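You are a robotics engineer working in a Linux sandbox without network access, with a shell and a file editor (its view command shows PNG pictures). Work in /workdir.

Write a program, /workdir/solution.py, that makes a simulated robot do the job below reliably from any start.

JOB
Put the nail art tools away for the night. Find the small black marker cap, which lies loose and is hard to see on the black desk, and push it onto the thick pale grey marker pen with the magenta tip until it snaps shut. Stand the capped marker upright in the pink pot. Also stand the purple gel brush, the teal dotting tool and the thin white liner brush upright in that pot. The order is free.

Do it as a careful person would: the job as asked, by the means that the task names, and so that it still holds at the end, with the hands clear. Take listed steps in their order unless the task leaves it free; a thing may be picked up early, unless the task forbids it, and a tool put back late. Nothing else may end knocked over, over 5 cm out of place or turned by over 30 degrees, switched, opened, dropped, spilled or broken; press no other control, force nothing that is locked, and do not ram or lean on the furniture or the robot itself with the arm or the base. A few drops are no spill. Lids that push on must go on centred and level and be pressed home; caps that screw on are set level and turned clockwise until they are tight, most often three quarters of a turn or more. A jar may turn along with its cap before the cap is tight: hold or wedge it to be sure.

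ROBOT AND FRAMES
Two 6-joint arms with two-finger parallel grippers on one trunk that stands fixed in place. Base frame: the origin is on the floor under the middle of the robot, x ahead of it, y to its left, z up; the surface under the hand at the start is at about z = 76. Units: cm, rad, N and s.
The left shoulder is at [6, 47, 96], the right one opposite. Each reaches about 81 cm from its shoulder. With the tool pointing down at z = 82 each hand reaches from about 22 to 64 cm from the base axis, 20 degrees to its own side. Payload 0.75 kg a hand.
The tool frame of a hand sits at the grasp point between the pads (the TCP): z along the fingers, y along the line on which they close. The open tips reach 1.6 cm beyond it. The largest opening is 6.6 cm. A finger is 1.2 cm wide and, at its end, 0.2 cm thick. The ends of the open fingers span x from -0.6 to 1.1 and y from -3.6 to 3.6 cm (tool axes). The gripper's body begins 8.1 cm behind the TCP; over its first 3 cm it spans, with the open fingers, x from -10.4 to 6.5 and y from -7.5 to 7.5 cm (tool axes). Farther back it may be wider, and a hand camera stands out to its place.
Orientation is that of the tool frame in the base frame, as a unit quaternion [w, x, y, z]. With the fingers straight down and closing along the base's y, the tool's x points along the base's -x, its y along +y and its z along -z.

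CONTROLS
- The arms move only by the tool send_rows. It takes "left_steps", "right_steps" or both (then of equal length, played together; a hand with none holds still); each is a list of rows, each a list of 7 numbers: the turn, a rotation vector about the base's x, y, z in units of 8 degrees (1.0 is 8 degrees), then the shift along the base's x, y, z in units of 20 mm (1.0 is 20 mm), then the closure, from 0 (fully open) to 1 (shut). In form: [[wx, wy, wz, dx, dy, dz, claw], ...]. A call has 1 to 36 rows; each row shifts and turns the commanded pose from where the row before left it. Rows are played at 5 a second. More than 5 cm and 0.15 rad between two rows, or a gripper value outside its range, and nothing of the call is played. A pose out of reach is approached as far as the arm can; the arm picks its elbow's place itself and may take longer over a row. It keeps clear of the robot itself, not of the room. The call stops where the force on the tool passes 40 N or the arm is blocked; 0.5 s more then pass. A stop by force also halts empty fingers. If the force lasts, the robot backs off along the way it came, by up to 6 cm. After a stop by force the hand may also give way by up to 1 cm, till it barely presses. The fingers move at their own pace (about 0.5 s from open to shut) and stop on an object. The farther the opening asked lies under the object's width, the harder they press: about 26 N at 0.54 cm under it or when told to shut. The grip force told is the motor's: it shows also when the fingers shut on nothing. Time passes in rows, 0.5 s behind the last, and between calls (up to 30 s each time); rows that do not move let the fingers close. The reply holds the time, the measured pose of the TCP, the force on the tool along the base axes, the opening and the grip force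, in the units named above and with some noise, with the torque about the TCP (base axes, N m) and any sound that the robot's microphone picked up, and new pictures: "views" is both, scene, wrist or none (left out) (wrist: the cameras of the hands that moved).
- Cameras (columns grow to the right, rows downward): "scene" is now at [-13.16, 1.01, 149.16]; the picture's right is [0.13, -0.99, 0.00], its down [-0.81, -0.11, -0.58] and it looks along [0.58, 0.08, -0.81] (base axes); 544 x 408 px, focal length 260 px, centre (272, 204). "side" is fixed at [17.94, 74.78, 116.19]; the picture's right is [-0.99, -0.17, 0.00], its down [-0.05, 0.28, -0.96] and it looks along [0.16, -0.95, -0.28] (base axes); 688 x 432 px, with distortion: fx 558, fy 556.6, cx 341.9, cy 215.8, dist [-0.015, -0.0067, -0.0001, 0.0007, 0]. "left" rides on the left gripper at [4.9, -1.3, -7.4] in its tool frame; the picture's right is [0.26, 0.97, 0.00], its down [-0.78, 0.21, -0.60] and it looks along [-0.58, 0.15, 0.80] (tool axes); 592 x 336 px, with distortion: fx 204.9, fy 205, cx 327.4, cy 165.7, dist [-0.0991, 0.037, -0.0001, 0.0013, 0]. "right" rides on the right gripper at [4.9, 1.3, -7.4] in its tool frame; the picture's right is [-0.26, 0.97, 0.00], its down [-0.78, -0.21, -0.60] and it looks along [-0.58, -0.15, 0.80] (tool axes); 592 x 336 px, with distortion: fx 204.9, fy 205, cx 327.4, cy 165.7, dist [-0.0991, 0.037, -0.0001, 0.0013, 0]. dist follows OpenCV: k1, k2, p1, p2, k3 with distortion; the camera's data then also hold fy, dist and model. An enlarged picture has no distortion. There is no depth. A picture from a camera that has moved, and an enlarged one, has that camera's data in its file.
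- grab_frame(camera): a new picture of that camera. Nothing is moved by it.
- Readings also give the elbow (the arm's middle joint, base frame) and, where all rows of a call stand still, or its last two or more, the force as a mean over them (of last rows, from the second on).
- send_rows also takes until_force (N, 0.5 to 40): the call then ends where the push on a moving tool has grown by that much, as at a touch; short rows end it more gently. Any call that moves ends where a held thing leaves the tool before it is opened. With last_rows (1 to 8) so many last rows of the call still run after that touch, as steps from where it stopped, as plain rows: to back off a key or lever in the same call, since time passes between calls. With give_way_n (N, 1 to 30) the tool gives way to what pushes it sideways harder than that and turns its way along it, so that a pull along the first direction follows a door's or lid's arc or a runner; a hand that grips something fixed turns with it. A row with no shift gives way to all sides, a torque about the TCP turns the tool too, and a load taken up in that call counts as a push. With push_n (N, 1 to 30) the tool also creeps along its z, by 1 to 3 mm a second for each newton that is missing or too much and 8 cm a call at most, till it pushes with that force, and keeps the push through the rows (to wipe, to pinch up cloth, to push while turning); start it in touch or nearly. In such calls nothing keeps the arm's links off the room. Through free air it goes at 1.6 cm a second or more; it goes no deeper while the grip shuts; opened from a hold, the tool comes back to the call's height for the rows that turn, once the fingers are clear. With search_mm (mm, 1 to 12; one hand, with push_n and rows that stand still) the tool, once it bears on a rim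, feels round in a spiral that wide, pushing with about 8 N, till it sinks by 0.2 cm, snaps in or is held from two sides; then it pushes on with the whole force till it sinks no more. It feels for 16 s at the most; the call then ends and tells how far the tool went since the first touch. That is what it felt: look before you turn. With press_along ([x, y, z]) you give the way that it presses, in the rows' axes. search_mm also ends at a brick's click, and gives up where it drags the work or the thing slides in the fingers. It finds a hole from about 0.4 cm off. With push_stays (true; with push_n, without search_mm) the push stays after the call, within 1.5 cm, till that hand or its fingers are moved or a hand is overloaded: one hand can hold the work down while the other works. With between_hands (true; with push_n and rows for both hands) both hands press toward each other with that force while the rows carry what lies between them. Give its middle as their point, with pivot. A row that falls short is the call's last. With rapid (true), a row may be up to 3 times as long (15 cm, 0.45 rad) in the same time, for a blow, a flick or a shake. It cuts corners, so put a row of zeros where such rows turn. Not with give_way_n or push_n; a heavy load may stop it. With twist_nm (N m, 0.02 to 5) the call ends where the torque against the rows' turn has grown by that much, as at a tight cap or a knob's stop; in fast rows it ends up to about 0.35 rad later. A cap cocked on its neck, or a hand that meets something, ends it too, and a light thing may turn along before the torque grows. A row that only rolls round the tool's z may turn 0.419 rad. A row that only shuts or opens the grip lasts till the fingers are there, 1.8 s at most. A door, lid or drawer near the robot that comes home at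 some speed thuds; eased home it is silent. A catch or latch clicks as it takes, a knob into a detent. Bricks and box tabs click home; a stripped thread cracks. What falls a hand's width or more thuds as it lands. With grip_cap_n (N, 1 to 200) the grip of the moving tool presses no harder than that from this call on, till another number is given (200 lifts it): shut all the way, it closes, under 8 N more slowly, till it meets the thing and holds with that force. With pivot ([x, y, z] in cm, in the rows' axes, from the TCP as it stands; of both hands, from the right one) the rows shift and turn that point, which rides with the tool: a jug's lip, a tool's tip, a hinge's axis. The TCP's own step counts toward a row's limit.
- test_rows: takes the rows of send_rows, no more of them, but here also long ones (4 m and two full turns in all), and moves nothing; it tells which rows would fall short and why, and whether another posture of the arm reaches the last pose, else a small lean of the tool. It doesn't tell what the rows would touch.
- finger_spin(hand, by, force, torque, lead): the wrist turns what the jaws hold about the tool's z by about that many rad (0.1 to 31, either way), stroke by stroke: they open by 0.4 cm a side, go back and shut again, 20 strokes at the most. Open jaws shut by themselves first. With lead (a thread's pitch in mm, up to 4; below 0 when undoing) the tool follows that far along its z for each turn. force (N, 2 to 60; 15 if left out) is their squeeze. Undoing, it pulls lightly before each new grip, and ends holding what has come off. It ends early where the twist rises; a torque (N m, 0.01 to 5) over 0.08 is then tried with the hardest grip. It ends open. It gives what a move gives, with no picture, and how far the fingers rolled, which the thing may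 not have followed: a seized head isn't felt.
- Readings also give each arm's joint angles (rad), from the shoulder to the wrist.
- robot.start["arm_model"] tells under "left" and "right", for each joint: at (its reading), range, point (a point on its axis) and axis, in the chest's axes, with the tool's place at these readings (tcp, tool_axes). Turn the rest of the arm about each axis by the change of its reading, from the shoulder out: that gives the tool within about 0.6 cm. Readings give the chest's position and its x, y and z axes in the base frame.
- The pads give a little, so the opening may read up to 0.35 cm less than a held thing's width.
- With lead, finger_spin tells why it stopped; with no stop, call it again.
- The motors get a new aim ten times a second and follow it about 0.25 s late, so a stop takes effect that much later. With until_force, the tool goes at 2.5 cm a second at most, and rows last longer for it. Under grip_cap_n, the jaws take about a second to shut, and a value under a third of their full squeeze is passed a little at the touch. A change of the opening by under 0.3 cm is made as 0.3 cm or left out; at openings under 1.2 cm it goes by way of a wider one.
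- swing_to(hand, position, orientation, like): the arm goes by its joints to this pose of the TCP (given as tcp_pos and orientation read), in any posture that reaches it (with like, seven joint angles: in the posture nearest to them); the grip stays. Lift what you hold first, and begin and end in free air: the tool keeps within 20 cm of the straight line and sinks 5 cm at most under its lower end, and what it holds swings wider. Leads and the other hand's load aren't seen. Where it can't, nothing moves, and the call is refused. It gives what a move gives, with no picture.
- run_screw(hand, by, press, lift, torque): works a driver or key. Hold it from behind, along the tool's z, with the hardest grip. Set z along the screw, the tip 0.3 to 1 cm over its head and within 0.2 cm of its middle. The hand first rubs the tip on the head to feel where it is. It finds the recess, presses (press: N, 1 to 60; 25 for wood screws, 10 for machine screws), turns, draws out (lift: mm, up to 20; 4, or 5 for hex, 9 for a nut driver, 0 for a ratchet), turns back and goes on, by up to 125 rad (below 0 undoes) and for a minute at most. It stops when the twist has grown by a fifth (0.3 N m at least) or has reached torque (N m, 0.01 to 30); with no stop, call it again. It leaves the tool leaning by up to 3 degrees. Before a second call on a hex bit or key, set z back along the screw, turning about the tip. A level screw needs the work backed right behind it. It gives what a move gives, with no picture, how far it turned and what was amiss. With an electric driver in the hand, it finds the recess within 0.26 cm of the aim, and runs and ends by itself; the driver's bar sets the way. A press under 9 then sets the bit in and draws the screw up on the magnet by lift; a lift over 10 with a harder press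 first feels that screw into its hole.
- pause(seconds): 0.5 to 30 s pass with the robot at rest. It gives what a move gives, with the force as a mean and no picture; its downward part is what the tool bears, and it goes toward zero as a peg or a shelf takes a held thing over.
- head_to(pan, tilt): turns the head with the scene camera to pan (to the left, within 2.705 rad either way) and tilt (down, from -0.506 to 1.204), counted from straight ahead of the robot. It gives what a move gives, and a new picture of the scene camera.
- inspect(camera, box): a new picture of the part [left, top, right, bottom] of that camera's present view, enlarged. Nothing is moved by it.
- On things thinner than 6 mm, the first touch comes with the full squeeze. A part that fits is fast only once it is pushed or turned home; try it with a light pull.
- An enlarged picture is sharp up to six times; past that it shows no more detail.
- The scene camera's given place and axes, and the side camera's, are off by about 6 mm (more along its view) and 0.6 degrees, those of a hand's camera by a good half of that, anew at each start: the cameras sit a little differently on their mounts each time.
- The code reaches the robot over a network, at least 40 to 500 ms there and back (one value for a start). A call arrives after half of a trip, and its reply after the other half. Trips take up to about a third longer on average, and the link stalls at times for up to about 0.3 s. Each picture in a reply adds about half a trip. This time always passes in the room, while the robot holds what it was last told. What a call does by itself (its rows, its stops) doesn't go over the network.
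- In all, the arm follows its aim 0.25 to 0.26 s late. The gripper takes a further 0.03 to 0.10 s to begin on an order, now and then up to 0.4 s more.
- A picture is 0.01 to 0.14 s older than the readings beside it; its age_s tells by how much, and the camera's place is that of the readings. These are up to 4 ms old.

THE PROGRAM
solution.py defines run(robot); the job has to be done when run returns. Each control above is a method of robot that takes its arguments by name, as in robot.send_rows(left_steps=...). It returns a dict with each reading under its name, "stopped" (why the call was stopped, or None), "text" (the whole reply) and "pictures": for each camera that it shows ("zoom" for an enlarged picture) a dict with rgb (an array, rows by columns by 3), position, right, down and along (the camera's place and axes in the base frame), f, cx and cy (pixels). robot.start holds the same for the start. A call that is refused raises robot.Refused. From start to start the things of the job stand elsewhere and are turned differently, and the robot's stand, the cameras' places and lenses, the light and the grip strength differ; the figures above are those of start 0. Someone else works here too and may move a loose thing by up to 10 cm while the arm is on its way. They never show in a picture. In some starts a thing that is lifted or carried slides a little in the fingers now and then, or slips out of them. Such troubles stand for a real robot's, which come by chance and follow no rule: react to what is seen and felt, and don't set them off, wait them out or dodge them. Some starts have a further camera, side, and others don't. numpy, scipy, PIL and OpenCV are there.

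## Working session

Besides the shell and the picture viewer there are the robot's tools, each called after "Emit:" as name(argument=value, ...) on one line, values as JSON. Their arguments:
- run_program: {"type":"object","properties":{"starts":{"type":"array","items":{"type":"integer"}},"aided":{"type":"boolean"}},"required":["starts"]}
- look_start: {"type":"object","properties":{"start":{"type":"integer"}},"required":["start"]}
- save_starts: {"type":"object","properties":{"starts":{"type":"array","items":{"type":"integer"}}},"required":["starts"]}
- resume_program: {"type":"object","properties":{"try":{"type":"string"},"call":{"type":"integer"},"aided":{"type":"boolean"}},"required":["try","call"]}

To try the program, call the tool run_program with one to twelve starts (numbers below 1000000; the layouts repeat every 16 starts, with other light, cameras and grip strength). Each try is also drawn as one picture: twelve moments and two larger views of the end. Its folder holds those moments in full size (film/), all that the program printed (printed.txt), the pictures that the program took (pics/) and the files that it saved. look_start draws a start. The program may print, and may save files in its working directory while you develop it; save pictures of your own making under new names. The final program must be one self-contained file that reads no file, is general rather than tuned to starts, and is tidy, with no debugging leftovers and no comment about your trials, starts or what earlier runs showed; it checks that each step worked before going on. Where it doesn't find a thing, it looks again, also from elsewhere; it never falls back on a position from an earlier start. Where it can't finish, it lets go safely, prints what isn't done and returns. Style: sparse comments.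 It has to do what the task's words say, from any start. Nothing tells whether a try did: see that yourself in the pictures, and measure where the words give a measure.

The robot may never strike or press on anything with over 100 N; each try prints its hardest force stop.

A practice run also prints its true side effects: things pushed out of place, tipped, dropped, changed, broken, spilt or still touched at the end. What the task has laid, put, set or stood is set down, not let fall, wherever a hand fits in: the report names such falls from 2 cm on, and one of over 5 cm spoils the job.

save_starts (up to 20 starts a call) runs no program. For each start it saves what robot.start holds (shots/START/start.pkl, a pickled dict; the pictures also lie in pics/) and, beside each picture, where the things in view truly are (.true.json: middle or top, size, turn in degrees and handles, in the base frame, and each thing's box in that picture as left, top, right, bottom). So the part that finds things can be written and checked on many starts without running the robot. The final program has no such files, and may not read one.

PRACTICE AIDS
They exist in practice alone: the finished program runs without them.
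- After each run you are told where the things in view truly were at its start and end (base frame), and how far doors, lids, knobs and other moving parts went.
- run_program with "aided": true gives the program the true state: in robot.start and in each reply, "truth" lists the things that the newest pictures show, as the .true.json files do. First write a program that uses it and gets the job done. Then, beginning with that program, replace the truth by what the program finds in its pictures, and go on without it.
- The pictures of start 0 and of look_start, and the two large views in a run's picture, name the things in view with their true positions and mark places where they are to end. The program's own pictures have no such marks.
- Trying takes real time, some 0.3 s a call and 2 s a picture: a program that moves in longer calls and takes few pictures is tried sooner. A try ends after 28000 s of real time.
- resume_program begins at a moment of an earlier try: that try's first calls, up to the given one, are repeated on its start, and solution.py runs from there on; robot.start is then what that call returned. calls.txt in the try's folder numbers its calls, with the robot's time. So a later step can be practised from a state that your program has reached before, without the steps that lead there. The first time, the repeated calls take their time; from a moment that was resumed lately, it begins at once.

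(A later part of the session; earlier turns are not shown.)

```bash
cd /workdir && cat dev/p1_core.py dev/p2_vision.py
```

```text
"""Cap the marker and stand it, with the three thin nail art tools, in the pink pot.

Lengths are in cm, angles in rad, poses are (position, rotation matrix) in the base frame.
"""
import contextlib
import functools
import itertools

import cv2
import numpy as np
from scipy import ndimage
from scipy.optimize import least_squares
from scipy.spatial.transform import Rotation

DESK = 76.0
STAND_EDGE, STAND_TOP = 18.3, 84.5
DESK_AREA = ((20.0, 64.0), (-42.0, 42.0))
X, Y, Z = np.eye(3)
SIDES = ('left', 'right')


class Trouble(Exception):
    """A step did not work out."""


# ---------------------------------------------------------------- geometry

def norm(v):
    return np.linalg.norm(v, axis=-1)


def unit(v):
    v = np.asarray(v, float)
    return v / np.maximum(norm(v), 1e-9)[..., None]


def dot(a, b):
    return (a * b).sum(-1)


def turn(vector):
    return Rotation.from_rotvec(vector).as_matrix()


def turn_between(a, b):
    return Rotation.from_matrix(b @ a.T).as_rotvec()


def about_z(a):
    c, s = np.cos(a), np.sin(a)
    return np.array([[c, -s, 0], [s, c, 0], [0, 0, 1.0]])


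def about_y(a):
    c, s = np.cos(a), np.sin(a)
    return np.array([[c, 0, s], [0, 1.0, 0], [-s, 0, c]])


def heading(a):
    return np.stack([np.cos(a), np.sin(a), np.zeros_like(a, float)], -1)


def bearing(v):
    return np.arctan2(v[..., 1], v[..., 0])


def frame(z, x):
    """Rotation with the given z axis and its x axis as near to x as can be."""
    z = unit(z)
    y = unit(np.cross(z, x))
    return np.stack([np.cross(y, z), y, z], 1)


def grid(*axes):
    return np.stack(np.meshgrid(*axes, indexing='ij'), -1).reshape(-1, len(axes))


def span(low, high, step):
    return np.linspace(low, high, max(2, int(round((high - low) / step)) + 1))


# ---------------------------------------------------------------- things

class Thing:
    """A solid of revolution: radius over the distance from its base, and where it was last seen."""

    def __init__(self, name, colour, profile, length=None, tip=None):
        self.name, self.colour, self.tip = name, colour, tip
        self.profile = np.array(profile, float)
        self.body = self.profile[-1, 0]
        self.length = length or self.body
        self.radius = self.profile[:, 1].max()
        self.is_rod = self.length > 10
        self.base = self.axis = None
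        self.state, self.misses = 'lost', 0

    @property
    def pose(self):
        return self.base, self.axis

    @pose.setter
    def pose(self, pose):
        self.base, self.axis = pose

    def at(self, s):
        return self.base + np.multiply.outer(s, self.axis)

    def beads(self, pose=None):
        """Spheres (x, y, z, radius) that stand for it where clearances are reckoned."""
        base, axis = pose or self.pose
        if self.radius > 2:
            ring = heading(np.arange(20) * np.pi / 10) * (self.radius - 0.2)
            points = np.concatenate([base + ring + Z * h for h in span(0.3, self.length - 0.25, 1.2)])
            return np.c_[points, np.full(len(points), 0.25)]
        s = span(0.3, self.length - 0.2, 0.6)
        return np.c_[base + np.outer(s, axis), np.interp(s, *self.profile.T, right=0.6 if self.tip == 'black' else 0.3)]

    def lying(self, x):
        """Poses on the desk from the middle's x, y and the heading."""
        axis = heading(x[..., 2])
        return x * [1, 1, 0] + Z * (DESK + self.radius) - axis * self.body / 2, axis

    def standing(self, x):
        base = x[..., :1] * X + x[..., 1:2] * Y + Z * DESK
        return base, base * 0 + Z

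    def on_desk(self, pose=None):
        """The way it rests on the desk, and the numbers that say where."""
        base, axis = pose or self.pose
        if abs(axis[2]) > 0.7:
            return self.standing, base[:2]
        return self.lying, np.r_[(base + axis * self.body / 2)[:2], bearing(axis)]


def make_things():
    handle = [(0, 0.2), (1.2, 0.4), (10.5, 0.4)]
    return {thing.name: thing for thing in (
        Thing('marker', 'white', [(0, 0.38), (0.3, 0.56), (10.1, 0.58)], 11.8, 'magenta'),
        Thing('gel brush', 'purple', handle, 14.2, 'tan'),
        Thing('dotting tool', 'teal', handle, 14.5),
        Thing('liner brush', 'white', handle, 14.6, 'tan'),
        Thing('cap', 'black', [(0, 0.61), (0.8, 0.61), (1.65, 0.47), (2.2, 0.3)]),
        Thing('pot', 'pink', [(0, 3.05), (7.5, 3.3)]))}


POT_FLOOR, POT_MOUTH = 0.5, 2.9
NECK, CAP_MOUTH = 0.46, 0.58
HAIR, HAIR_ROOT = 0.09, 13.1
FULL_OPENING = 6.6
FINGERTIP = np.array([0.36, 0, 1.6])
FINGERTIP_HALF_WIDTH = 0.51
GRIPPER_BODY = [[(-2.2, 2.2), (-7.7, 7.7), (-10.5, -7.6)], [(-3.6, 3.6), (-4.5, 4.5), (-10.5, -7.6)],
                [(-11.6, -3), (-2.5, 2.5), (-15.2, -9.8)], [(-3.8, 3), (-3, 3), (-23, -10)],
                [(2, 6.7), (-3.2, 3.2), (-11, -9)], [(2, 6.7), (-3.2, 3.2), (-9, -7.2)]]


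def finger_section(side, opening, z):
    depth = FINGERTIP[2] - z
    xs = FINGERTIP[0] - FINGERTIP_HALF_WIDTH - 0.4 * min(depth, 6.5), FINGERTIP[0] + FINGERTIP_HALF_WIDTH + 0.235 * depth
    ys = opening / 2 + 0.078 * depth, opening / 2 + 0.19 + 0.47 * min(depth, 6.5)
    return grid(xs, side * np.array(ys), [z])


@functools.cache
def hand_shape(opening):
    """The gripper as convex parts of eight corners each in the tool frame: ten of the fingers, then the body."""
    levels = (1.6, 0.6, -0.6, -2.2, -4.6, -7.6)
    fingers = [np.r_[finger_section(side, opening, a), finger_section(side, opening, b)]
               for a, b in zip(levels, levels[1:]) for side in (-1, 1)]
    return np.array(fingers + [grid(*box) for box in GRIPPER_BODY])


# ---------------------------------------------------------------- pictures

HUES = {'purple': (283, 24, 0.42), 'teal': (183, 32, 0.45), 'tan': (32, 18, 0.45), 'pink': (338, 36, 0.17)}


class View:
    """An undistorted picture, placed by the present calibration of the camera that took it."""

    def __init__(self, picture, camera, blocks=(), pot=None):
        self.rgb = picture['rgb'].astype(np.float32) * camera.balance
        self.f, self.centre, self.drift = picture['f'], np.array([picture['cx'], picture['cy']]), np.zeros(2)
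        self.camera, self.reading, self.pot, self.maps = camera, camera.reading(picture), pot, {}
        self.place()
        self.depth = np.full(self.rgb.shape[:2], 1e3, np.float32)
        for corners in sorted(blocks, key=lambda corners: -norm(corners.mean(0) - self.eye)):
            if ((corners - self.eye) @ self.axes[:, 2]).min() > 1:
                distance = norm(corners.mean(0) - self.eye)
                hull = cv2.convexHull(self.project(corners).astype(np.int32))
                cv2.fillConvexPoly(self.depth, hull, distance)
                cv2.polylines(self.depth, [hull], True, distance, int(2 * self.f * camera.doubt / distance) + 1)

    def place(self):
        self.eye, self.axes = self.camera.placed(self.reading)

    def project(self, points):
        local = (points - self.eye) @ self.axes
        return self.centre + self.f * (local[..., :2] / np.maximum(local[..., 2:], 0.5) + self.drift)

    def scale(self, point):
        """Pixels to the centimetre at a point."""
        return self.f / max((point - self.eye) @ self.axes[:, 2], 0.5)

    def signal(self, colour):
        """A map that is higher on things of this colour than around them."""
        if colour not in self.maps:
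            rgb = cv2.GaussianBlur(self.rgb, (0, 0), 0.8)
            high, low = rgb.max(2), rgb.min(2)
            if colour == 'black':
                value = -2.5 * np.log(ndimage.grey_opening(rgb.mean(2), 5) + 8)
            elif colour in ('white', 'rim'):
                value = np.log(np.maximum(2 * low - high, 0) + 25)
            elif colour == 'magenta':
                red, green, blue = np.moveaxis(rgb, 2, 0)
                excess = red - green - 1.5 * np.maximum(blue - red, 0) - np.maximum(green - blue, 0)
                value = np.clip(2.2 * excess / (red + 12), 0, 1)
            else:
                hue, width, saturation = HUES[colour]
                off = (cv2.cvtColor(rgb, cv2.COLOR_RGB2HSV)[..., 0] - hue + 180) % 360 - 180
                value = np.minimum((high - low) / (high + 45) / saturation, 1) * np.clip(2 - 1.5 * abs(off) / width, 0, 1)
                value *= np.clip((high - 25) / 45, 0, 1)
            self.maps[colour] = value.astype(np.float32)
        return self.maps[colour]

    def sample(self, colour, pixels):
        return ndimage.map_coordinates(self.signal(colour), np.moveaxis(pixels[..., ::-1] - 0.5, -1, 0), order=1, mode='nearest')

    def value(self, colour, points):
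        return self.sample(colour, self.project(points))

    def shows(self, points, colour=None):
        """Which points are in the picture and not behind a hand or the pot. Black is lost in front of a hand too."""
        ray = points - self.eye
        at = np.moveaxis(self.project(points)[..., ::-1] - 0.5, -1, 0)
        seen = ndimage.map_coordinates(self.depth, at, order=0) > (500 if colour == 'black' else norm(ray))
        if self.pot is not None and colour not in ('pink', 'rim'):
            flat, offset = ray[..., :2], (self.pot.base - self.eye)[:2]
            square = dot(flat, flat) + 1e-9
            middle = flat @ offset / square
            half = middle ** 2 - (offset @ offset - self.pot.radius ** 2) / square
            for t in (middle - np.sqrt(abs(half)), middle + np.sqrt(abs(half))):
                seen &= (half < 0) | (t < 0) | (t > 1) | (self.eye[2] + t * ray[..., 2] > DESK + self.pot.length)
        return seen


def white_balance(rgb):
    """Gains that make the mostly grey room of a wide picture neutral."""
    rgb = cv2.blur(rgb.astype(np.float32), (5, 5)).reshape(-1, 3)
    rgb = rgb[(rgb.mean(1) > 25) & (rgb.max(1) < 235)]
    if len(rgb) < 500:
        return np.ones(3, np.float32)
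    return np.clip(1 / np.median(rgb / rgb.mean(1, keepdims=True), 0), 0.75, 1.3).astype(np.float32)


# ---------------------------------------------------------------- finding things

def rod_score(view, rod, base, axis):
    """How well each pose puts the rod on a bar of its colour and width, with the right tip: (sum, weight)."""
    base, axis = base[:, None], axis[:, None]
    side = unit(np.cross(axis, base + axis * 5 - view.eye))
    slack = 0.15 * (axis[..., 2:] > 0.7)

    def value(colour, s, across=0.0):
        return view.value(colour, base + axis * np.array(s)[:, None] + side * across)

    def bar(colour, s, inner, outer):
        inner, outer = np.maximum(inner - slack, 0), outer + slack
        inside = np.minimum(value(colour, s, inner), value(colour, s, -inner))
        return inside - np.maximum(value(colour, s, outer), value(colour, s, -outer))

    r, end = rod.radius, rod.body
    along = list(np.linspace(1.2, end - 0.5, 9))
    parts = [(along, bar(rod.colour, along, r - 0.2, r + 0.22)),
             ([-0.3], value(rod.colour, [0.4]) - value(rod.colour, [-0.45]))]
    if rod.name != 'marker':
        parts.append(([end + 0.9, end + 1.9], 1.5 * bar('white', [end + 0.9, end + 1.9], 0.05, 0.55)))
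        if rod.colour != 'white':
            parts.append(([end + 0.3], value(rod.colour, [end - 0.5]) - value(rod.colour, [end + 0.5])))
        if rod.tip:
            parts.append(([13.5, 13.9], 2 * bar(rod.tip, [13.5, 13.9], 0, 0.5)))
    elif rod.tip == 'magenta':
        neck = end + np.linspace(0.3, 0.9, 5)
        parts.append((neck, 1.5 * bar(rod.tip, neck, 0.1, 0.8)))
    else:
        parts.append(([end + 0.3], value('white', [end - 0.5]) - value('white', [end + 0.5])))
        cap = end + np.array([0.3, 0.6, 0.9, 1.2])
        steps = [np.median(value('black', cap, 0.38 * k) - value('black', cap, 0.8 * k), 1, keepdims=True) for k in (-1, 1)]
        parts.append((cap[1:], (0.7 * np.abs(steps).sum(0) - 0.1).repeat(3, 1)))
    stations = np.concatenate([s for s, _ in parts])
    seen = view.shows(base + axis * stations[:, None])
    scores = np.clip(np.concatenate([v for _, v in parts], 1), -0.2, 0.55) / 0.55
    return (scores * seen).sum(1), seen.sum(1)


def blob_score(view, thing, base, axis):
    """How well each pose puts the outline of a squat thing on an edge of its colour: (sum, weight).

    The flat top of the standing cap is as light as the desk, so there the outline follows its near rim.
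    """
    s, r = thing.profile.T
    step = max(0.09, 1.6 / view.scale(base[0])) * (2 if thing.radius > 2 else 1)
    sight = unit(base - view.eye)[:, None]
    side = unit(np.cross(axis[:, None], sight) + 1e-6)
    rise = np.cross(sight, side)
    slant, depth = dot(axis[:, None], rise)[..., None], dot(axis[:, None], sight)[..., None]
    u, v = heading(np.r_[np.arange(16) * np.pi / 8, 0, 0, 0, np.pi, np.pi, np.pi]).T[:2, None, :, None]
    width = np.hypot(u, v * depth) + 1e-6
    ring = (s * slant * v + r * width).argmax(2)[..., None]
    level = s[ring]
    level[:, 16:, 0] = np.tile([0.25, 0.45, 0.7], 2) * thing.body
    radius = np.interp(level, s, r)
    notch = np.where((thing.name == 'cap') & (level == thing.body) & (axis[:, None, 2:] > 0.7), -1, 1)
    edge = base[:, None] + level * axis[:, None] + radius * notch * (u * side + v * depth ** 2 * rise) / width
    out = (u * side + v * rise) * step
    inner = view.value(thing.colour, edge - out)
    if thing.name == 'cap':
        core = base[:, None] + axis[:, None] * thing.body * np.array([[0.25], [0.45], [0.65]])
        inner = np.minimum(inner, view.value(thing.colour, core).min(1, keepdims=True) + 0.15)
    seen = view.shows(edge + out, thing.colour)
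    scores = np.clip(inner - view.value(thing.colour, edge + out), -0.3, 0.4) / 0.4
    return (scores * seen).sum(1), seen.sum(1)


def evidence(thing, views, poses):
    base, axis = np.broadcast_arrays(*(np.atleast_2d(p) for p in poses))
    scorer = rod_score if thing.is_rod else blob_score
    return np.sum([scorer(view, thing, base, axis) for view in views], 0)


def match(thing, views, poses):
    """Score of each pose, 1 at best; poses that are mostly hidden score low."""
    total, weight = evidence(thing, views, poses)
    return total / np.maximum(weight + len(views) ** 0.5, (9 if thing.is_rod else 17) * len(views) ** 0.5)


def missing(thing, views):
    """Whether the views show a thing's place, and show that it is not there."""
    total, weight = evidence(thing, views, thing.pose)[:, 0]
    return weight > 6 and total < 0.35 * weight


def climb(score, start, spread, rounds=6, count=90):
    """Random search with a shrinking spread for the best score near a start."""
    rng = np.random.default_rng(0)
    best, spread = np.array(start, float), np.array(spread, float)
    for k in range(rounds):
        trials = best + rng.normal(size=(count, len(best))) * spread * 0.62 ** k
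        trials[0] = best
        scores = score(trials)
        best = trials[scores.argmax()]
    return best, scores.max()


def search(thing, views, family, trials, spread, keep=4, penalty=lambda x: 0):
    """The best distinct poses of a family, as (score, numbers), the best first."""
    def score(x):
        return match(thing, views, family(x)) - penalty(x)

    if not len(trials):
        return []
    scores = np.concatenate([score(part) for part in np.array_split(trials, len(trials) // 4000 + 1)])
    found = []
    for _ in range(keep):
        start = trials[scores.argmax()]
        x, value = climb(score, start, spread)
        found.append((value, x))
        scores[norm((trials - start) / spread) < 6] = -9
    return sorted(found, key=lambda item: -item[0])


def desk_trials(thing, views, centre, reach, lying):
    """Poses worth trying on the desk around a centre: those at the spots that look most like the thing."""
    step = 0.2 if thing.length < 3 else 0.3
    around = thing.radius * 1.3 + 0.6
    xs, ys = (span(max(c - reach, low) - around, min(c + reach, high) + around, step) for c, (low, high) in zip(centre, DESK_AREA))
    points = grid(xs, ys, [DESK + (thing.radius if lying else thing.body * 0.35)])
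    ring = (heading(np.arange(12) * np.pi / 6)[:, :2] * around / step).round().astype(int)
    total, count = 0, 0.5
    for view in views:
        seen = view.shows(points, thing.colour).reshape(len(xs), -1)
        value = ndimage.uniform_filter(view.value(thing.colour, points).reshape(seen.shape), 3 if step < 0.3 else 1)
        rises = [np.clip(value - np.roll(value, shift, (0, 1)), -0.5, 0.4) * np.roll(seen, shift, (0, 1)) for shift in ring]
        total, count = total + np.mean(rises, 0) * seen, count + seen
    rim = ring.max()
    contrast = np.pad((total / count)[rim:-rim, rim:-rim], rim)
    contrast = (contrast * (ndimage.maximum_filter(contrast, 3) - contrast < 0.04)).ravel()
    best = np.argsort(-contrast)[:400]
    points = points[best[contrast[best] > 0.03], :2]
    if not lying:
        return points
    angles = np.arange(0, 2 * np.pi, np.pi / (45 if thing.is_rod else 8))
    return np.c_[np.repeat(points, len(angles), 0), np.tile(angles, len(points))]


# ---------------------------------------------------------------- measuring things

def outline(view, thing, pose, count=44):
    """Points on the silhouette as (distance along the axis, offset from it), and their image normals."""
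    base, axis = pose
    spokes = heading(np.arange(32) * np.pi / 16) @ frame(axis, view.eye - base + 1e-4).T
    s = np.repeat(thing.profile[:, 0], 32)
    offsets = np.concatenate([spokes * r for r in thing.profile[:, 1]])
    pixels = view.project(base + np.outer(s, axis) + offsets)
    hull = cv2.convexHull(pixels.astype(np.float32), returnPoints=False)[:, 0]
    after = np.roll(hull, -1)
    sides = pixels[after] - pixels[hull]
    weights = norm(sides) + 0.25 * norm(sides).mean()
    run = (np.arange(count) + 0.5) / count * weights.sum()
    k = np.searchsorted(np.cumsum(weights), run)
    t = 1 - (np.cumsum(weights)[k] - run) / weights[k]
    s = s[hull[k]] * (1 - t) + s[after[k]] * t
    offsets = offsets[hull[k]] * (1 - t[:, None]) + offsets[after[k]] * t[:, None]
    normals = unit(sides[k, ::-1] * [1, -1])
    return s, offsets, normals * np.sign(dot(normals, pixels[hull[k]] - pixels[hull].mean(0)))[:, None]


def find_edges(view, colour, pixels, normals, reach):
    """Where the signal falls most along each normal, and which of these edges are clear."""
    steps = np.arange(-np.ceil(reach) - 3, np.ceil(reach) + 3.1, 0.5)
    lines = pixels[:, None] + steps[:, None] * normals[:, None]
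    along = normals[:, None, ::-1] * [1, -1]
    profile = np.mean([view.sample(colour, lines + along * d) for d in (-1.5, 0, 1.5)], 0)
    fall = -ndimage.gaussian_filter1d(profile, 2, axis=1, order=1, mode='nearest') * 7
    k = (fall * (1 - 0.4 * (steps / steps[-1]) ** 2))[:, 4:-4].argmax(1) + 4
    rows = np.arange(len(k))
    before, peak, after = fall[rows, k - 1], fall[rows, k], fall[rows, k + 1]
    shift = steps[k] + 0.5 * np.clip((after - before) / np.maximum(4 * peak - 2 * before - 2 * after, 1e-6), -1, 1)
    return pixels + shift[:, None] * normals, (peak > 0.12) & (k > 4) & (k < len(steps) - 5)


def near_arc(view, centre, axis, radius, angles):
    """Offsets along the near side of a circle around an axis, and their image normals, which point along the axis."""
    facing, side, _ = frame(axis, view.eye - centre).T
    offsets = (np.outer(np.cos(angles), facing) + np.outer(np.sin(angles), side)) * radius
    normals = unit(np.gradient(view.project(centre + offsets), axis=0)[:, ::-1] * [1, -1])
    return offsets, normals * np.sign(normals @ (view.project(centre + axis * 0.1) - view.project(centre)))[:, None]


def flanks(view, centre, axis, radii):
    """Offsets to both sides of an axis for each radius, and their image normals."""
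    side, middle = frame(axis, view.eye - centre)[:, 1], view.project(centre)
    across = unit(view.project(centre + axis * 0.1) - middle)[::-1] * [1, -1]
    across *= np.sign(across @ (view.project(centre + side * 0.1) - middle))
    return np.outer(np.kron(radii, [1, -1]), side), np.outer([1, -1] * len(radii), across)


def body_lines(view, thing, pose):
    """Where a thing has edges, as groups of (colour, distances along its axis, offsets from it, outward normals)."""
    base, axis = pose
    s, offsets, normals = outline(view, thing, pose)
    top = s > thing.body - 1e-3
    if thing.name == 'pot':
        return [(colour, s[part], offsets[part], normals[part]) for colour, part in (('pink', ~top), ('rim', top)) if part.any()]
    if thing.name == 'cap':
        if axis[2] > 0.7 and view.eye[2] > base[2] + thing.body:
            offsets[top] *= -1
        return [(thing.colour, s, offsets, normals)]
    keep, seam, fan = s < thing.body - 0.15, base + axis * thing.body, span(-0.45, 0.45, 0.3)
    lines = [(thing.colour, s[keep], offsets[keep], normals[keep])]
    if thing.tip == 'magenta':
        offsets, normals = near_arc(view, seam, axis, thing.radius if (view.eye - seam) @ axis < 0 else NECK, fan)
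        lines += [('magenta', np.full(4, thing.body), offsets, -normals),
                  ('magenta', thing.body + np.repeat([0.35, 0.6, 1.5], 2), *flanks(view, seam, axis, [NECK, NECK, 0.09]))]
    elif thing.colour != 'white' or thing.tip == 'black':
        lines += [(thing.colour, np.full(4, thing.body), *near_arc(view, seam, axis, thing.radius, fan))]
    else:
        root = base + axis * HAIR_ROOT
        offsets, normals = near_arc(view, root, axis, HAIR, fan)
        lines += [('tan', np.full(4, HAIR_ROOT), offsets, -normals), ('tan', np.full(4, thing.length), offsets / 2, normals),
                  ('tan', HAIR_ROOT + np.repeat([0.3, 0.6, 0.9], 2), *flanks(view, root, axis, [HAIR] * 3))]
    return lines


def neck_lines(view, marker, pose):
    """The foot and the flanks of the marker's neck."""
    seam, heights = pose[0] + pose[1] * marker.body, span(0.1, 0.6, 0.1)
    offsets, normals = near_arc(view, seam, pose[1], NECK, span(-1.4, 1.4, 0.1))
    return [('magenta', np.full(len(offsets), marker.body), offsets, -normals),
            ('magenta', marker.body + np.repeat(heights, 2), *flanks(view, seam, pose[1], np.full(len(heights), NECK)))]


def rim_lines(seat, view, cap, pose):
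    """The rim of the cap's mouth where it hides the neck of the marker."""
    offsets, normals = near_arc(view, *pose, CAP_MOUTH, span(-1.2, 1.2, 0.1))
    aside = abs((pose[0] + offsets - seat) @ frame(pose[1], view.eye - pose[0])[:, 1])
    keep = aside <= max(0.33, aside.min())
    return [('magenta', np.zeros(keep.sum()), offsets[keep], normals[keep])]


class Edges:
    """Edges of one thing as measured in one view."""

    def __init__(self, view, thing, pose, reach, lines=body_lines):
        self.view, self.thing = view, thing
        base, axis = pose
        parts = []
        for colour, s, offsets, normals in lines(view, thing, pose):
            points = base + np.outer(s, axis) + offsets
            scale = view.scale(base + axis * (thing.body / 2 if lines is body_lines else s[0]))
            found, clear = find_edges(view, colour, view.project(points), normals, max(reach * scale, 1.5))
            shown = view.shows(points, colour) & view.shows(points + normals @ view.axes[:, :2].T * 3 / scale, colour)
            parts.append((s, offsets, normals, found, clear & shown, shown))
        s, offsets, normals, found, clear, shown = (np.concatenate(p) for p in zip(*parts))
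        self.s, self.offsets, self.normals, self.pixels = s[clear], offsets[clear], normals[clear], found[clear]
        self.noise, self.expected = (0.5 + 0.015 * scale) * (1 if lines is body_lines else 0.55), shown.sum()

    def misfit(self, pose):
        points = pose[0] + np.outer(self.s, pose[1]) + self.offsets
        return dot(self.view.project(points) - self.pixels, self.normals) / self.noise

    def agreeing(self, pose):
        return int((abs(self.misfit(pose)) < 2.5).sum())


def soften(misfit):
    """Residuals whose squares make a cost that all but ignores outliers."""
    return np.sign(misfit) * 1.5 * np.sqrt(np.log1p((misfit / 1.5) ** 2))


def fit(thing, views, family, start, spread, reaches=(0.25, 0.12, 0.07), drifting=()):
    """Refine a pose of a family on the edges in the views: its numbers, and the share of edges that agree.

    The aim of the drifting views is corrected along with it.
    """
    def numbers(z):
        for view, drift in zip(drifting, z[len(start):].reshape(-1, 2)):
            view.drift = 0.005 * drift
        return start + z[:len(start)] * spread

    z = np.zeros(len(start) + 2 * len(drifting))
    for reach in reaches:
        pose = family(numbers(z))
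        edges = [Edges(view, thing, pose, reach) for view in views]

        def residuals(z):
            pose = family(numbers(z))
            return np.concatenate([soften(e.misfit(pose) * min(1, 0.1 / reach)) for e in edges] + [z])

        z = least_squares(residuals, z, max_nfev=20).x
    x = numbers(z)
    return x, sum(e.agreeing(family(x)) for e in edges) / (sum(e.expected for e in edges) + 3)


def mouth_offset(cap, marker, rotation, views):
    """How far the mouth of the held cap is from its seat on the marker, or None where the views don't tell.

    The first view is from the hand that holds the marker, the second from the one, so turned, that holds the cap.
    """
    spread = np.array([0.25, 0.25, 0.2, 0.2, 0.05, 0.2, 0.03, 0.03])

    def poses(z):
        x = z * spread
        views[0].drift = x[6:]
        return shifted(marker.pose, x[:3]), shifted(cap.pose, rotation @ x[3:6])

    z = np.zeros(len(spread))
    for reach in (0.45, 0.3, 0.2, 0.1, 0.06):
        below, above = poses(z)
        rim = functools.partial(rim_lines, below[0] + below[1] * marker.body)
        pairs = [(Edges(view, marker, below, reach, neck_lines), Edges(view, cap, above, reach, rim)) for view in views]

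        def residuals(z):
            both = poses(z)
            return np.concatenate([soften(e.misfit(pose) * 0.06 / reach) for pair in pairs for e, pose in zip(pair, both)] + [z])

        z = least_squares(residuals, z, max_nfev=20).x
    below, above = poses(z)
    if pairs[1][0].agreeing(below) > 12 and pairs[1][1].agreeing(above) > 4:
        return above[0] - below[0] - below[1] * marker.body


def spot(thing, views, centre, reach, keep=4):
    """Search the desk around a centre for a thing: (score, pose) of the likeliest places, the best first.

    One view cannot tell a standing cap from a lying one, so then it is taken to rest as it did.
    """
    postures, found = [thing.is_rod], []
    if thing.name == 'cap':
        postures = [False, True] if len(views) > 1 or thing.base is None else [thing.axis[2] < 0.7]
    for lying in postures:
        family = thing.lying if lying else thing.standing
        spread = np.array([0.3, 0.3, 0.5 / thing.length] if lying else [0.15 * thing.radius + 0.1] * 2)
        handicap = 0.06 if lying and not thing.is_rod else 0
        trials = desk_trials(thing, views, centre, reach, lying)
        found += [(score - handicap, family(x)) for score, x in search(thing, views, family, trials, spread, keep)]
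    return sorted(found, key=lambda item: -item[0])


def spot_in_pot(rod, pot, views):
    """Search the pot for a rod: (score, pose) of the likeliest ways for it to stand there, the best first."""
    def family(x):
        butt, mouth = (pot.base + x[..., k:k + 2] @ [X, Y] + Z * height for k, height in ((0, POT_FLOOR), (2, pot.length)))
        return butt, unit(mouth - butt)

    def strayed(x):
        if rod.state != 'potted':
            return 0
        butt, mouth = (rod.at(np.array([0, pot.length])) - pot.base)[:, :2]
        return np.minimum(0.25 * norm(x[..., :2] - butt), 0.3) + np.minimum(0.025 * norm(x[..., 2:] - mouth) ** 2, 0.07)

    trials = grid(span(-2.5, 2.5, 0.5), span(-2.5, 2.5, 0.5), np.arange(48) * np.pi / 24)
    trials = trials[norm(trials[:, :2]) < 2.6]
    trials = np.c_[trials[:, :2], heading(trials[:, 2])[:, :2] * (POT_MOUTH - rod.radius)]
    found = search(rod, views, family, trials, np.array([0.4, 0.4, 0.25, 0.25]), penalty=strayed)
    return [(score + strayed(x), family(x)) for score, x in found]


def fit_on_desk(thing, views, pose, doubt=0.4, drifting=()):
    """Refine where a thing rests on the desk: (share of its edges that agree, pose)."""
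    family, x = thing.on_desk(pose)
    x, share = fit(thing, views, family, x, np.array([doubt, doubt, 0.8 * doubt / thing.length])[:len(x)], drifting=drifting)
    return share, family(x)


def measure(thing, views, doubt=0.4):
    """Correct a thing's place from the views; tell whether they bear it out."""
    share, pose = fit_on_desk(thing, views, thing.pose, doubt)
    if share > 0.45:
        thing.pose = pose
    return share > 0.45
```

```bash
cd /workdir && cat dev/p5_rig.py dev/p6_find.py dev/p4_cal.py
```

```text
# ---------------------------------------------------------------- moving and looking

def row_poses(arm, aims, pace):
    """Tool poses along a line through joint space, as far apart as rows at this pace allow."""
    fine = np.concatenate([np.linspace(a, b, int(abs(b - a).max() / 0.008) + 2)[1:] for a, b in zip(aims, aims[1:])])
    kept, before = [arm.forward(aims[0])], None
    last = aims[0]
    for q in fine:
        pose = arm.forward(q)
        cosine = (np.trace(pose[1] @ kept[-1][1].T) - 1) / 2
        if before and (norm(pose[0] - kept[-1][0]) > pace or cosine < np.cos(0.13) or abs(q - last).max() > 0.2):
            kept.append(before)
            last = q
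        before = pose
    return kept + [before]


class Rig:
    """The robot and what is known of the things on the desk."""

    STILL = np.array([1.5, 1.5, 2, 4, 4, 8]) * 1e-3

    def __init__(self, robot):
        self.robot = robot
        self.arms = [Arm(side, robot.start) for side in SIDES]
        self.head, self.heard = None, ''
        self.things = make_things()
        self.marker, self.cap, self.pot = (self.things[name] for name in ('marker', 'cap', 'pot'))
        self.rods = [thing for thing in self.things.values() if thing.is_rod]

    def other(self, arm):
        return self.arms[arm is self.arms[0]]

    def call(self, control, **arguments):
        reply = getattr(self.robot, control)(**arguments)
        self.heard += ''.join(line for line in reply['text'].splitlines() if line.startswith('heard'))
        for arm in self.arms if control != 'inspect' else ():
            arm.read(reply)
        return reply

    def command(self, arm, aims, pace=3.0, rest=1):
        """Move an arm's commanded pose through joint angles; tell whether it was stopped on the way."""
        poses = row_poses(arm, [arm.aim, *aims], pace)
        rows = [np.r_[turn_between(a[1], b[1]) / np.radians(8), (b[0] - a[0]) / 2, arm.claw].tolist()
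                for a, b in zip(poses, poses[1:])] + [[0.0] * 6 + [arm.claw]] * rest
        for first in range(0, len(rows), 36):
            reply = self.call('send_rows', **{arm.name + '_steps': rows[first:first + 36]})
            stopped = reply['stopped'] or 'out of reach' in reply['text']
            if stopped:
                break
        stopped = stopped or abs(aims[-1] - arm.q).max() > 0.25
        arm.aim = aims[-1]
        if stopped:
            arm.aim, arm.lag, arm.aim_known = arm.q, Lag(), False
        self.check_loads()
        return stopped

    def check_loads(self):
        for arm in self.arms:
            if arm.load:
                thing = arm.load
                thing.pose = arm.carried()
                if arm.opening < 0.25:
                    arm.load, thing.state = None, 'lost'
                    raise Trouble(f'the {thing.name} slipped out')

    def drive(self, arm, path, free=True, **options):
        """Send an arm along joint readings, each with the lead that sag and friction take up."""
        start, last, way, aims = arm.q, arm.q, np.zeros(6), []
        for q in path:
            moves = abs(q - last) > self.STILL
            way, last = np.where(moves, np.sign(q - last), way), np.where(moves, q, last)
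            aims += [point + arm.lag.lead(way) for point in ([q] if aims else [start, q])]
        if self.command(arm, aims, **options):
            raise Trouble(f'the {arm.name} hand was stopped')
        if free and not arm.bears:
            arm.lag.learn(arm.aim - arm.q, arm.q - start, way)

    def settle(self, arm, pose, tolerance):
        """Correct an arm until its tool is within a tolerance of a pose, or as near as its joints allow."""
        target = arm.joints(pose)
        for tries_left in range(7, -1, -1):
            position, rotation = arm.pose()
            miss = max(norm(position - pose[0]), 5 * norm(turn_between(rotation, pose[1])))
            resting = tries_left < 6 and position[2] > pose[0][2] and (arm.bears or arm.force[2] > 10 and miss < tolerance + 0.3)
            if miss < tolerance or miss > 4 or resting or not tries_left or (abs(target - arm.q) < self.STILL).all():
                break
            self.drive(arm, [target])
        if miss > tolerance + 0.4:
            raise Trouble(f'the {arm.name} hand is held up')

    def line(self, arm, pose):
        """Joint readings along the straight way to a pose."""
        position, rotation = arm.pose()
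        swing = turn_between(rotation, pose[1])
        count = int(norm(pose[0] - position) / 1.5 + norm(swing) / 0.1) + 1
        path = [arm.joints((position + (pose[0] - position) * t, turn(swing * t) @ rotation))
                for t in np.arange(1, count + 1) / count]
        if abs(np.diff([arm.q] + path, axis=0)).max() > 0.6:
            raise Trouble(f'the {arm.name} hand cannot go straight there')
        return path

    def slide(self, arm, pose, tolerance=None, pace=1.2):
        self.drive(arm, self.line(arm, pose), pace=pace)
        if tolerance:
            self.settle(arm, pose, tolerance)

    def obstacles(self, arm=None, skip=()):
        """Spheres over the things that lie or stand about, and over the other arm and its load."""
        beads = [thing.beads() for thing in self.things.values() if thing.state in ('loose', 'potted') and thing not in skip]
        if arm:
            other = self.other(arm)
            beads += [other.beads()] + ([other.load.beads()] if other.load and other.load not in skip else [])
        return np.concatenate(beads + [[[0, 0, 0, 1.0]]])

    def room(self, arm, q, beads):
        """Least clearance of a hand, its forearm and its load at these joint readings."""
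        pose = arm.pose(q)
        forearm = np.c_[np.linspace(*arm.chain(q)[:2], 4)[2:], [4.5, 4.5]]
        gaps = [hand_gap(pose, arm.opening, beads), bead_gap(forearm, beads), arm.parts(pose)[:2, :, 2].min() - DESK]
        if arm.load:
            load = arm.load.beads(arm.carried(pose))
            gaps += [bead_gap(load, beads), headroom(load[:, :3])]
        return min(gaps)

    def route(self, arm, target):
        """Joint readings that lead to a target with room to spare, higher up where the direct way has none."""
        beads = self.obstacles(arm)
        first, last = self.room(arm, arm.q, beads), self.room(arm, target, beads)
        (start, _), (end, _) = poses = arm.pose(), arm.pose(target)
        ways = [[]]
        for rise, inward in itertools.product((5, 10, 16, 22), (0, 7)):
            lifted = [shifted(pose, Z * max(min(start[2], end[2]) + rise - pose[0][2], 1)
                              + unit((arm.shoulder - pose[0]) * [1, 1, 0]) * inward) for pose in poses]
            corners = [q for q in map(arm.joints, lifted) if np.isfinite(arm.strain(q))]
            ways += [corners, corners[:1] + [arm.home] + corners[1:]]
        best = -np.inf, None
        for way in sorted(ways, key=lambda way: any(q is arm.home for q in way)):
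            corners = [arm.q] + way + [target]
            spare = np.inf
            for q in np.concatenate([np.linspace(a, b, int(abs(b - a).max() / 0.09) + 3)[1:] for a, b in zip(corners, corners[1:])]):
                position = arm.pose(q)[0]
                needed = min(3, first - 0.3 + 0.2 * abs(q - arm.q).max() / 0.09, last - 0.3 + 0.25 * norm(position - end))
                spare = min(spare, self.room(arm, q, beads) - needed)
                if spare < best[0]:
                    break
            best = max(best, (spare, corners[1:]), key=lambda item: item[0])
            if spare > 0:
                break
        if best[0] < -1.5:
            raise Trouble(f'the {arm.name} hand has no free way')
        return best[1]

    def travel(self, arm, pose, tolerance=0.5):
        self.drive(arm, self.route(arm, arm.joints(pose)))
        self.settle(arm, pose, tolerance)

    def park(self, arm):
        if abs(arm.q - arm.home).max() > 0.15:
            self.drive(arm, self.route(arm, arm.home))
        if not arm.aim_known:
            position, rotation = arm.forward(arm.home)
            orientation = np.roll(Rotation.from_matrix(rotation).as_quat(), 1)
            self.call('swing_to', hand=arm.name, position=position.tolist(), orientation=orientation.tolist(), like=arm.angles)
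            arm.aim, arm.lag, arm.aim_known = arm.home, Lag(), True

    def park_both(self):
        for arm in self.arms:
            self.park(arm)

    def relax(self, arm, rest=1):
        """Command an arm to where it is, so that it stops pushing; tell whether it was stopped."""
        return self.command(arm, [arm.q + arm.lag.lead(0)], rest=rest)

    def grip(self, arm, opening):
        arm.claw = float(np.clip(1 - opening / FULL_OPENING, 0, 1))
        for _ in range(3):
            if not self.relax(arm, 4):
                break

    def look(self, camera, points, margin):
        """An enlarged picture of the points and a margin around them."""
        eye, axes = camera.placed(camera.q)
        local = (np.atleast_2d(points) - eye) @ axes
        depth, lens = np.maximum(local[:, 2:], 2), camera.lens
        rays = local[:, :2] / depth
        square, (k1, k2) = np.minimum(dot(rays, rays), 3)[:, None], lens.get('dist', (0, 0))[:2]
        pixels = [lens['cx'], lens['cy']] + lens['f'] * rays * (1 + k1 * square + k2 * square ** 2)
        full, pad = np.array(lens['rgb'].shape[1::-1]), margin * lens['f'] / depth
        low, high = np.clip((pixels - pad).min(0), 0, full), np.clip((pixels + pad).max(0), 0, full)
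        size = full * max(((high - low) / full).max(), 1 / 6)
        corner = np.clip((low + high - size) / 2, 0, full - size)
        return self.picture(camera, np.r_[corner, corner + size])

    def picture(self, camera, box):
        picture = self.call('inspect', camera=camera.name, box=[int(v) for v in box])['pictures']['zoom']
        blocks = np.concatenate([arm.parts()[:10] if arm is camera else [*arm.parts(), arm.forearm()] for arm in self.arms])
        return View(picture, camera, blocks, self.pot if self.pot.state == 'loose' else None)


class Scout(Rig):
    """Calibrates the cameras and keeps track of the things."""

    MIDDLE = np.array([42, 0, DESK])

    def __init__(self, robot):
        super().__init__(robot)
        self.calibrated, self.overviews, self.rng = False, [], np.random.default_rng(1)

    def survey(self):
        return self.look(self.head, grid((24, 60), (-36, 36), [DESK]), 0)

    def vacant(self, thing, pose):
        """Whether no other thing is known to be at that place."""
        if thing is self.pot:
            return True
        points = pose[0] + np.outer([0.45, 0.7, 0.95], pose[1]) * thing.body
        on_desk = not thing.is_rod or pose[1][2] < 0.5
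        if on_desk and self.pot.state == 'loose' and norm((points[0] - self.pot.base)[:2]) < self.pot.radius:
            return False
        beads = self.obstacles(skip=[thing, self.pot, self.cap])
        return max(bead_gap(np.r_[point, 0][None], beads) for point in points) > 0.5 * thing.radius

    def mistaken(self, thing, views, score, pose):
        """Whether another rod of the same colour fits that place better."""
        rivals = [rod for rod in self.rods if rod.colour == thing.colour and rod is not thing]
        middle = pose[0] + pose[1] * thing.body / 2
        return any(other > score and norm(base + axis * 5 - middle) < 2
                   for rod in rivals for other, (base, axis) in spot(rod, views, middle[:2], 1.5, 2))

    def locate(self, thing, views, centre=MIDDLE, reach=50):
        """Find and measure a thing on the desk in these views; tell whether it was there."""
        if thing is self.cap:
            return self.locate_cap(views, centre, reach)
        least = 0.55 if thing is self.pot else 0.66
        for score, pose in spot(thing, views, centre[:2], reach)[:2]:
            if score > least and self.vacant(thing, pose) and not self.mistaken(thing, views, score, pose):
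                before, thing.pose, thing.state = thing.base, pose, 'loose'
                measure(thing, views)
                for rod in self.rods:
                    if thing is self.pot and rod.state == 'potted':
                        rod.base = rod.base + thing.base - before
                return True
        return False

    def locate_cap(self, views, centre, reach):
        """Tell the cap from shadows and dark grain by its sharp outline all round."""
        cap, fits = self.cap, []
        for score, pose in spot(cap, views, centre[:2], reach, 2):
            if score > 0.35 and self.vacant(cap, pose):
                share, pose = fit_on_desk(cap, views, pose, drifting=views if len(views) > 1 else ())
                expected = cap.state == 'loose' and norm(pose[0] - cap.base) < 1
                fits.append((share + 0.3 * score + 0.25 * expected, pose))
        merit, pose = max(fits, key=lambda item: item[0], default=(0, None))
        if merit > 0.9:
            cap.pose, cap.state = pose, 'loose'
        return merit > 0.9

    def locate_in_pot(self, rod, views):
        for score, pose in spot_in_pot(rod, self.pot, views):
            expected = rod.state == 'potted' and norm(pose[1] - rod.axis) < 0.25
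            if score > (0.4 if expected else 0.56) and self.vacant(rod, pose):
                rod.pose, rod.state = pose, 'potted'
                return True
        return False

    def follow_pot(self, views):
        """Measure the pot again, in wider pictures if it has left its place; tell how far it has moved (inf if it is gone)."""
        pot, before = self.pot, self.pot.base
        if not self.locate(pot, views, before, 2) and missing(pot, views):
            if not self.locate(pot, [self.look(view.camera, before, 17) for view in views], before, 14):
                return np.inf
        return norm(pot.base - before)

    def viewpoints(self, arm, target, count, distance, tilts=(0, 1.0), azimuths=(-np.pi, np.pi)):
        """Joint readings, unlike each other, from which a hand's camera has a clear view of a point."""
        beads, options = self.obstacles(arm), []
        screen = self.pot.beads() if self.pot.state == 'loose' and target[2] < DESK + 3 and distance < 20 else None
        for tilt, azimuth, roll, far in self.rng.uniform(*zip(tilts, azimuths, (-np.pi, np.pi), (0.83, 1.18)), (900, 4)):
            sight = heading(azimuth) * np.sin(tilt) - Z * np.cos(tilt)
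            rotation, eye = frame(sight, heading(roll)) @ about_y(0.3), target - sight * distance * far
            q = arm.joints((eye - rotation @ arm.mount[0], rotation))
            if arm.strain(q) < 0.5 and self.room(arm, q, beads) > 4:
                if screen is None or bead_gap(np.c_[np.linspace(eye, target, 12)[:-2], np.zeros(10)], screen) > 1.2:
                    options.append(q)
        options = np.reshape(options, (-1, 6))
        chosen = [options[norm(options - arm.q).argmin()]] if len(options) else []
        for _ in range(min(count, len(options)) - 1):
            apart = norm((options[:, None] - chosen) * [3, 2, 2, 1.5, 2, 0.5]).min(1)
            chosen.append(options[apart.argmax()])
        return sorted(chosen, key=lambda q: -q[5])

    def views_of(self, target, distance, margin):
        """Pictures of a point from two sides, taken by the nearer hand."""
        arm = self.arms[int(target[1] < 0)]
        self.park(self.other(arm))
        views = []
        for q in self.viewpoints(arm, target, 2, distance):
            self.drive(arm, self.route(arm, q), rest=3)
            views.append(self.look(arm, target, margin))
        return views

    def calibrate(self):
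        """Work out the errors of both arms and all cameras from the rods as they lie."""
        self.park_both()
        self.head = Head(self.call('head_to', pan=0.0, tilt=0.93)['pictures']['scene'])
        view = self.survey()
        for thing in [self.pot] + self.rods:
            self.locate(thing, [view])
        rods = [rod for rod in self.rods if rod.state == 'loose']
        if len(rods) < 2:
            raise Trouble('the tools were not found')
        views, sightings = [view], [Edges(view, rod, rod.pose, 0.1) for rod in rods]
        middle = np.mean([rod.at(rod.body / 2) for rod in rods], 0)
        for arm in self.arms:
            size = np.tile(arm.lens['rgb'].shape[1::-1], 2)
            for k, q in enumerate(self.viewpoints(arm, middle - Y * arm.mirror * 3, 7, 25.5)):
                self.drive(arm, self.route(arm, q), rest=3)
                views.append(self.picture(arm, size * [0.185, 0, 0.895, 0.71]))
                sightings += filter(None, (sight_rod(views[-1], rod, 4.5 if k < 2 else 2) for rod in rods))
                if k < 3:
                    adjust(sightings, 20)
                    adjust(sightings, 4)
            self.park(arm)
            arm.doubt = 0.15
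        adjust(sightings, 3)
        adjust([Edges(view, rod, rod.pose, 0.15) for view in views for rod in rods])
        self.calibrated, self.overviews = True, views[1:]

    def take_stock(self):
        """See from the head where the pot and the loose tools are now."""
        view = self.survey()
        for rod in self.rods:
            if rod.state == 'loose' and missing(rod, [view]):
                rod.state = 'lost'
        if not self.locate(self.pot, [view]):
            self.pot.state = 'lost'
            self.find(self.pot)
        for rod in self.rods:
            if rod.state == 'lost':
                self.locate(rod, [view])
        if any(rod.state == 'potted' for rod in self.rods):
            self.review_pot()

    def sweep(self, thing):
        """Views from the hands of one part of the desk after another, from where a thing was last seen."""
        last = self.MIDDLE if thing.base is None else thing.base
        for target in sorted(grid((29, 42, 55), (-25, -8, 8, 25), [DESK]), key=lambda target: norm(target - last)):
            views = self.views_of(target, 25, 13)
            if views:
                yield views, target, 13

    def find(self, thing):
        """Look for a lost thing, from the head and then from the hands."""
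        if thing.state != 'lost':
            return
        if thing is self.cap:
            return self.find_cap()
        near_pot = thing.is_rod and thing.base is not None and norm((thing.base - self.pot.base)[:2]) < self.pot.radius + 4
        if near_pot and self.look_in_pot(thing):
            return
        for views, centre, reach in self.sweep(thing):
            if self.locate(thing, views, centre, reach):
                return
        raise Trouble(f'the {thing.name} is not to be seen')

    def find_cap(self):
        """Go and look closely at the dark spots on the desk, the likeliest first."""
        cap, tried = self.cap, []
        tiles = [self.look(self.head, (x, y, DESK), 0) for x in (33, 50) for y in (-14, 14)]
        first, self.overviews = (self.overviews + tiles, self.MIDDLE, 50), []
        for views, centre, reach in itertools.chain([first], self.sweep(cap)):
            spots = [pose[0] + pose[1] for score, pose in spot(cap, views, centre[:2], reach, 8) if score > 0.35 and self.vacant(cap, pose)]
            for place in spots[:6 if reach > 20 else 2]:
                if all(norm(place - other) > 1.5 for other in tried):
                    tried.append(place)
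                    close = self.views_of(place, 16, 3)
                    if close and self.locate(cap, close, place, 2.5):
                        return
        raise Trouble('the cap is not to be seen')

    def view_of_pot(self, camera):
        return self.look(camera, self.pot.at(np.array([0, 15])), 8)

    def review_pot(self):
        """Measure the pot and how the rods lean in it; give those that were seen there."""
        views = [self.view_of_pot(camera) for camera in (*self.arms, self.head)]
        self.follow_pot(views)
        return [rod for rod in self.rods if rod.state == 'potted' and self.locate_in_pot(rod, views)]

    def watch_pot(self, arm):
        """Hold a hand's camera high beside the pot, from where what is over the pot shows against the dark desk."""
        for q in self.viewpoints(arm, self.pot.at(14), 1, 30, (0.6, 0.8), sorted(arm.mirror * np.array([1.2, 1.7]))):
            self.drive(arm, self.route(arm, q), rest=3)

    def look_in_pot(self, rod):
        views = self.views_of(self.pot.at(8), 24, 10)
        self.park_both()
        return self.locate_in_pot(rod, views + [self.view_of_pot(self.head)])


# ---------------------------------------------------------------- calibration

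def floating(thing):
    """Poses near those on the desk, with a free height and pitch besides."""
    def family(x):
        base, axis = thing.lying(x[..., :3])
        return base + Z * (x[..., 3:4] - x[..., 4:5] * thing.body / 2), unit(axis + Z * x[..., 4:5])
    return family


def sight_rod(view, rod, doubt):
    """Edges of a lying rod in a view whose camera may be off by some centimetres, or None."""
    _, x = rod.on_desk()
    family = floating(rod)
    steps = span(-doubt, doubt, 0.3)
    trials = grid(span(-doubt, doubt, 0.6), steps, span(-0.06, 0.06, 0.2 / doubt) * doubt, [0], [0])
    trials[:, :2] = trials[:, :2] @ about_z(x[2])[:2, :2].T
    spread = np.array([0.4, 0.4, 0.04, 0.4 * doubt, 0.02 * doubt])
    score, x = search(rod, [view], family, trials + np.r_[x, 0, 0], spread, keep=2)[0]
    if score < 0.35:
        return None
    x, share = fit(rod, [view], family, x, spread)
    return Edges(view, rod, family(x), 0.08) if share > 0.4 else None


def adjust(sightings, blur=1.0):
    """Fit the errors of the cameras and the places of the things on the desk to all sightings together."""
    cameras = list({e.view.camera: None for e in sightings})
    views = list({e.view: None for e in sightings})
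    places = {e.thing: e.thing.on_desk() for e in sightings}
    spreads = [c.SPREAD for c in cameras] + [np.array([3, 3, 0.3])[:len(x)] for _, x in places.values()]
    cuts, spread = np.cumsum([len(s) for s in spreads])[:-1], np.concatenate(spreads)

    def residuals(z):
        parts = np.split(z * spread, cuts)
        for camera, error in zip(cameras, parts):
            camera.error = error
        for (thing, (family, x)), shift in zip(places.items(), parts[len(cameras):]):
            thing.pose = family(x + shift)
        for view in views:
            view.place()
        return np.concatenate([soften(e.misfit(e.thing.pose) / blur) for e in sightings] + [z])

    z = np.zeros(len(spread))
    z[:cuts[len(cameras) - 1]] = np.concatenate([c.error / c.SPREAD for c in cameras])
    residuals(least_squares(residuals, z, max_nfev=15, ftol=1e-4).x)
```

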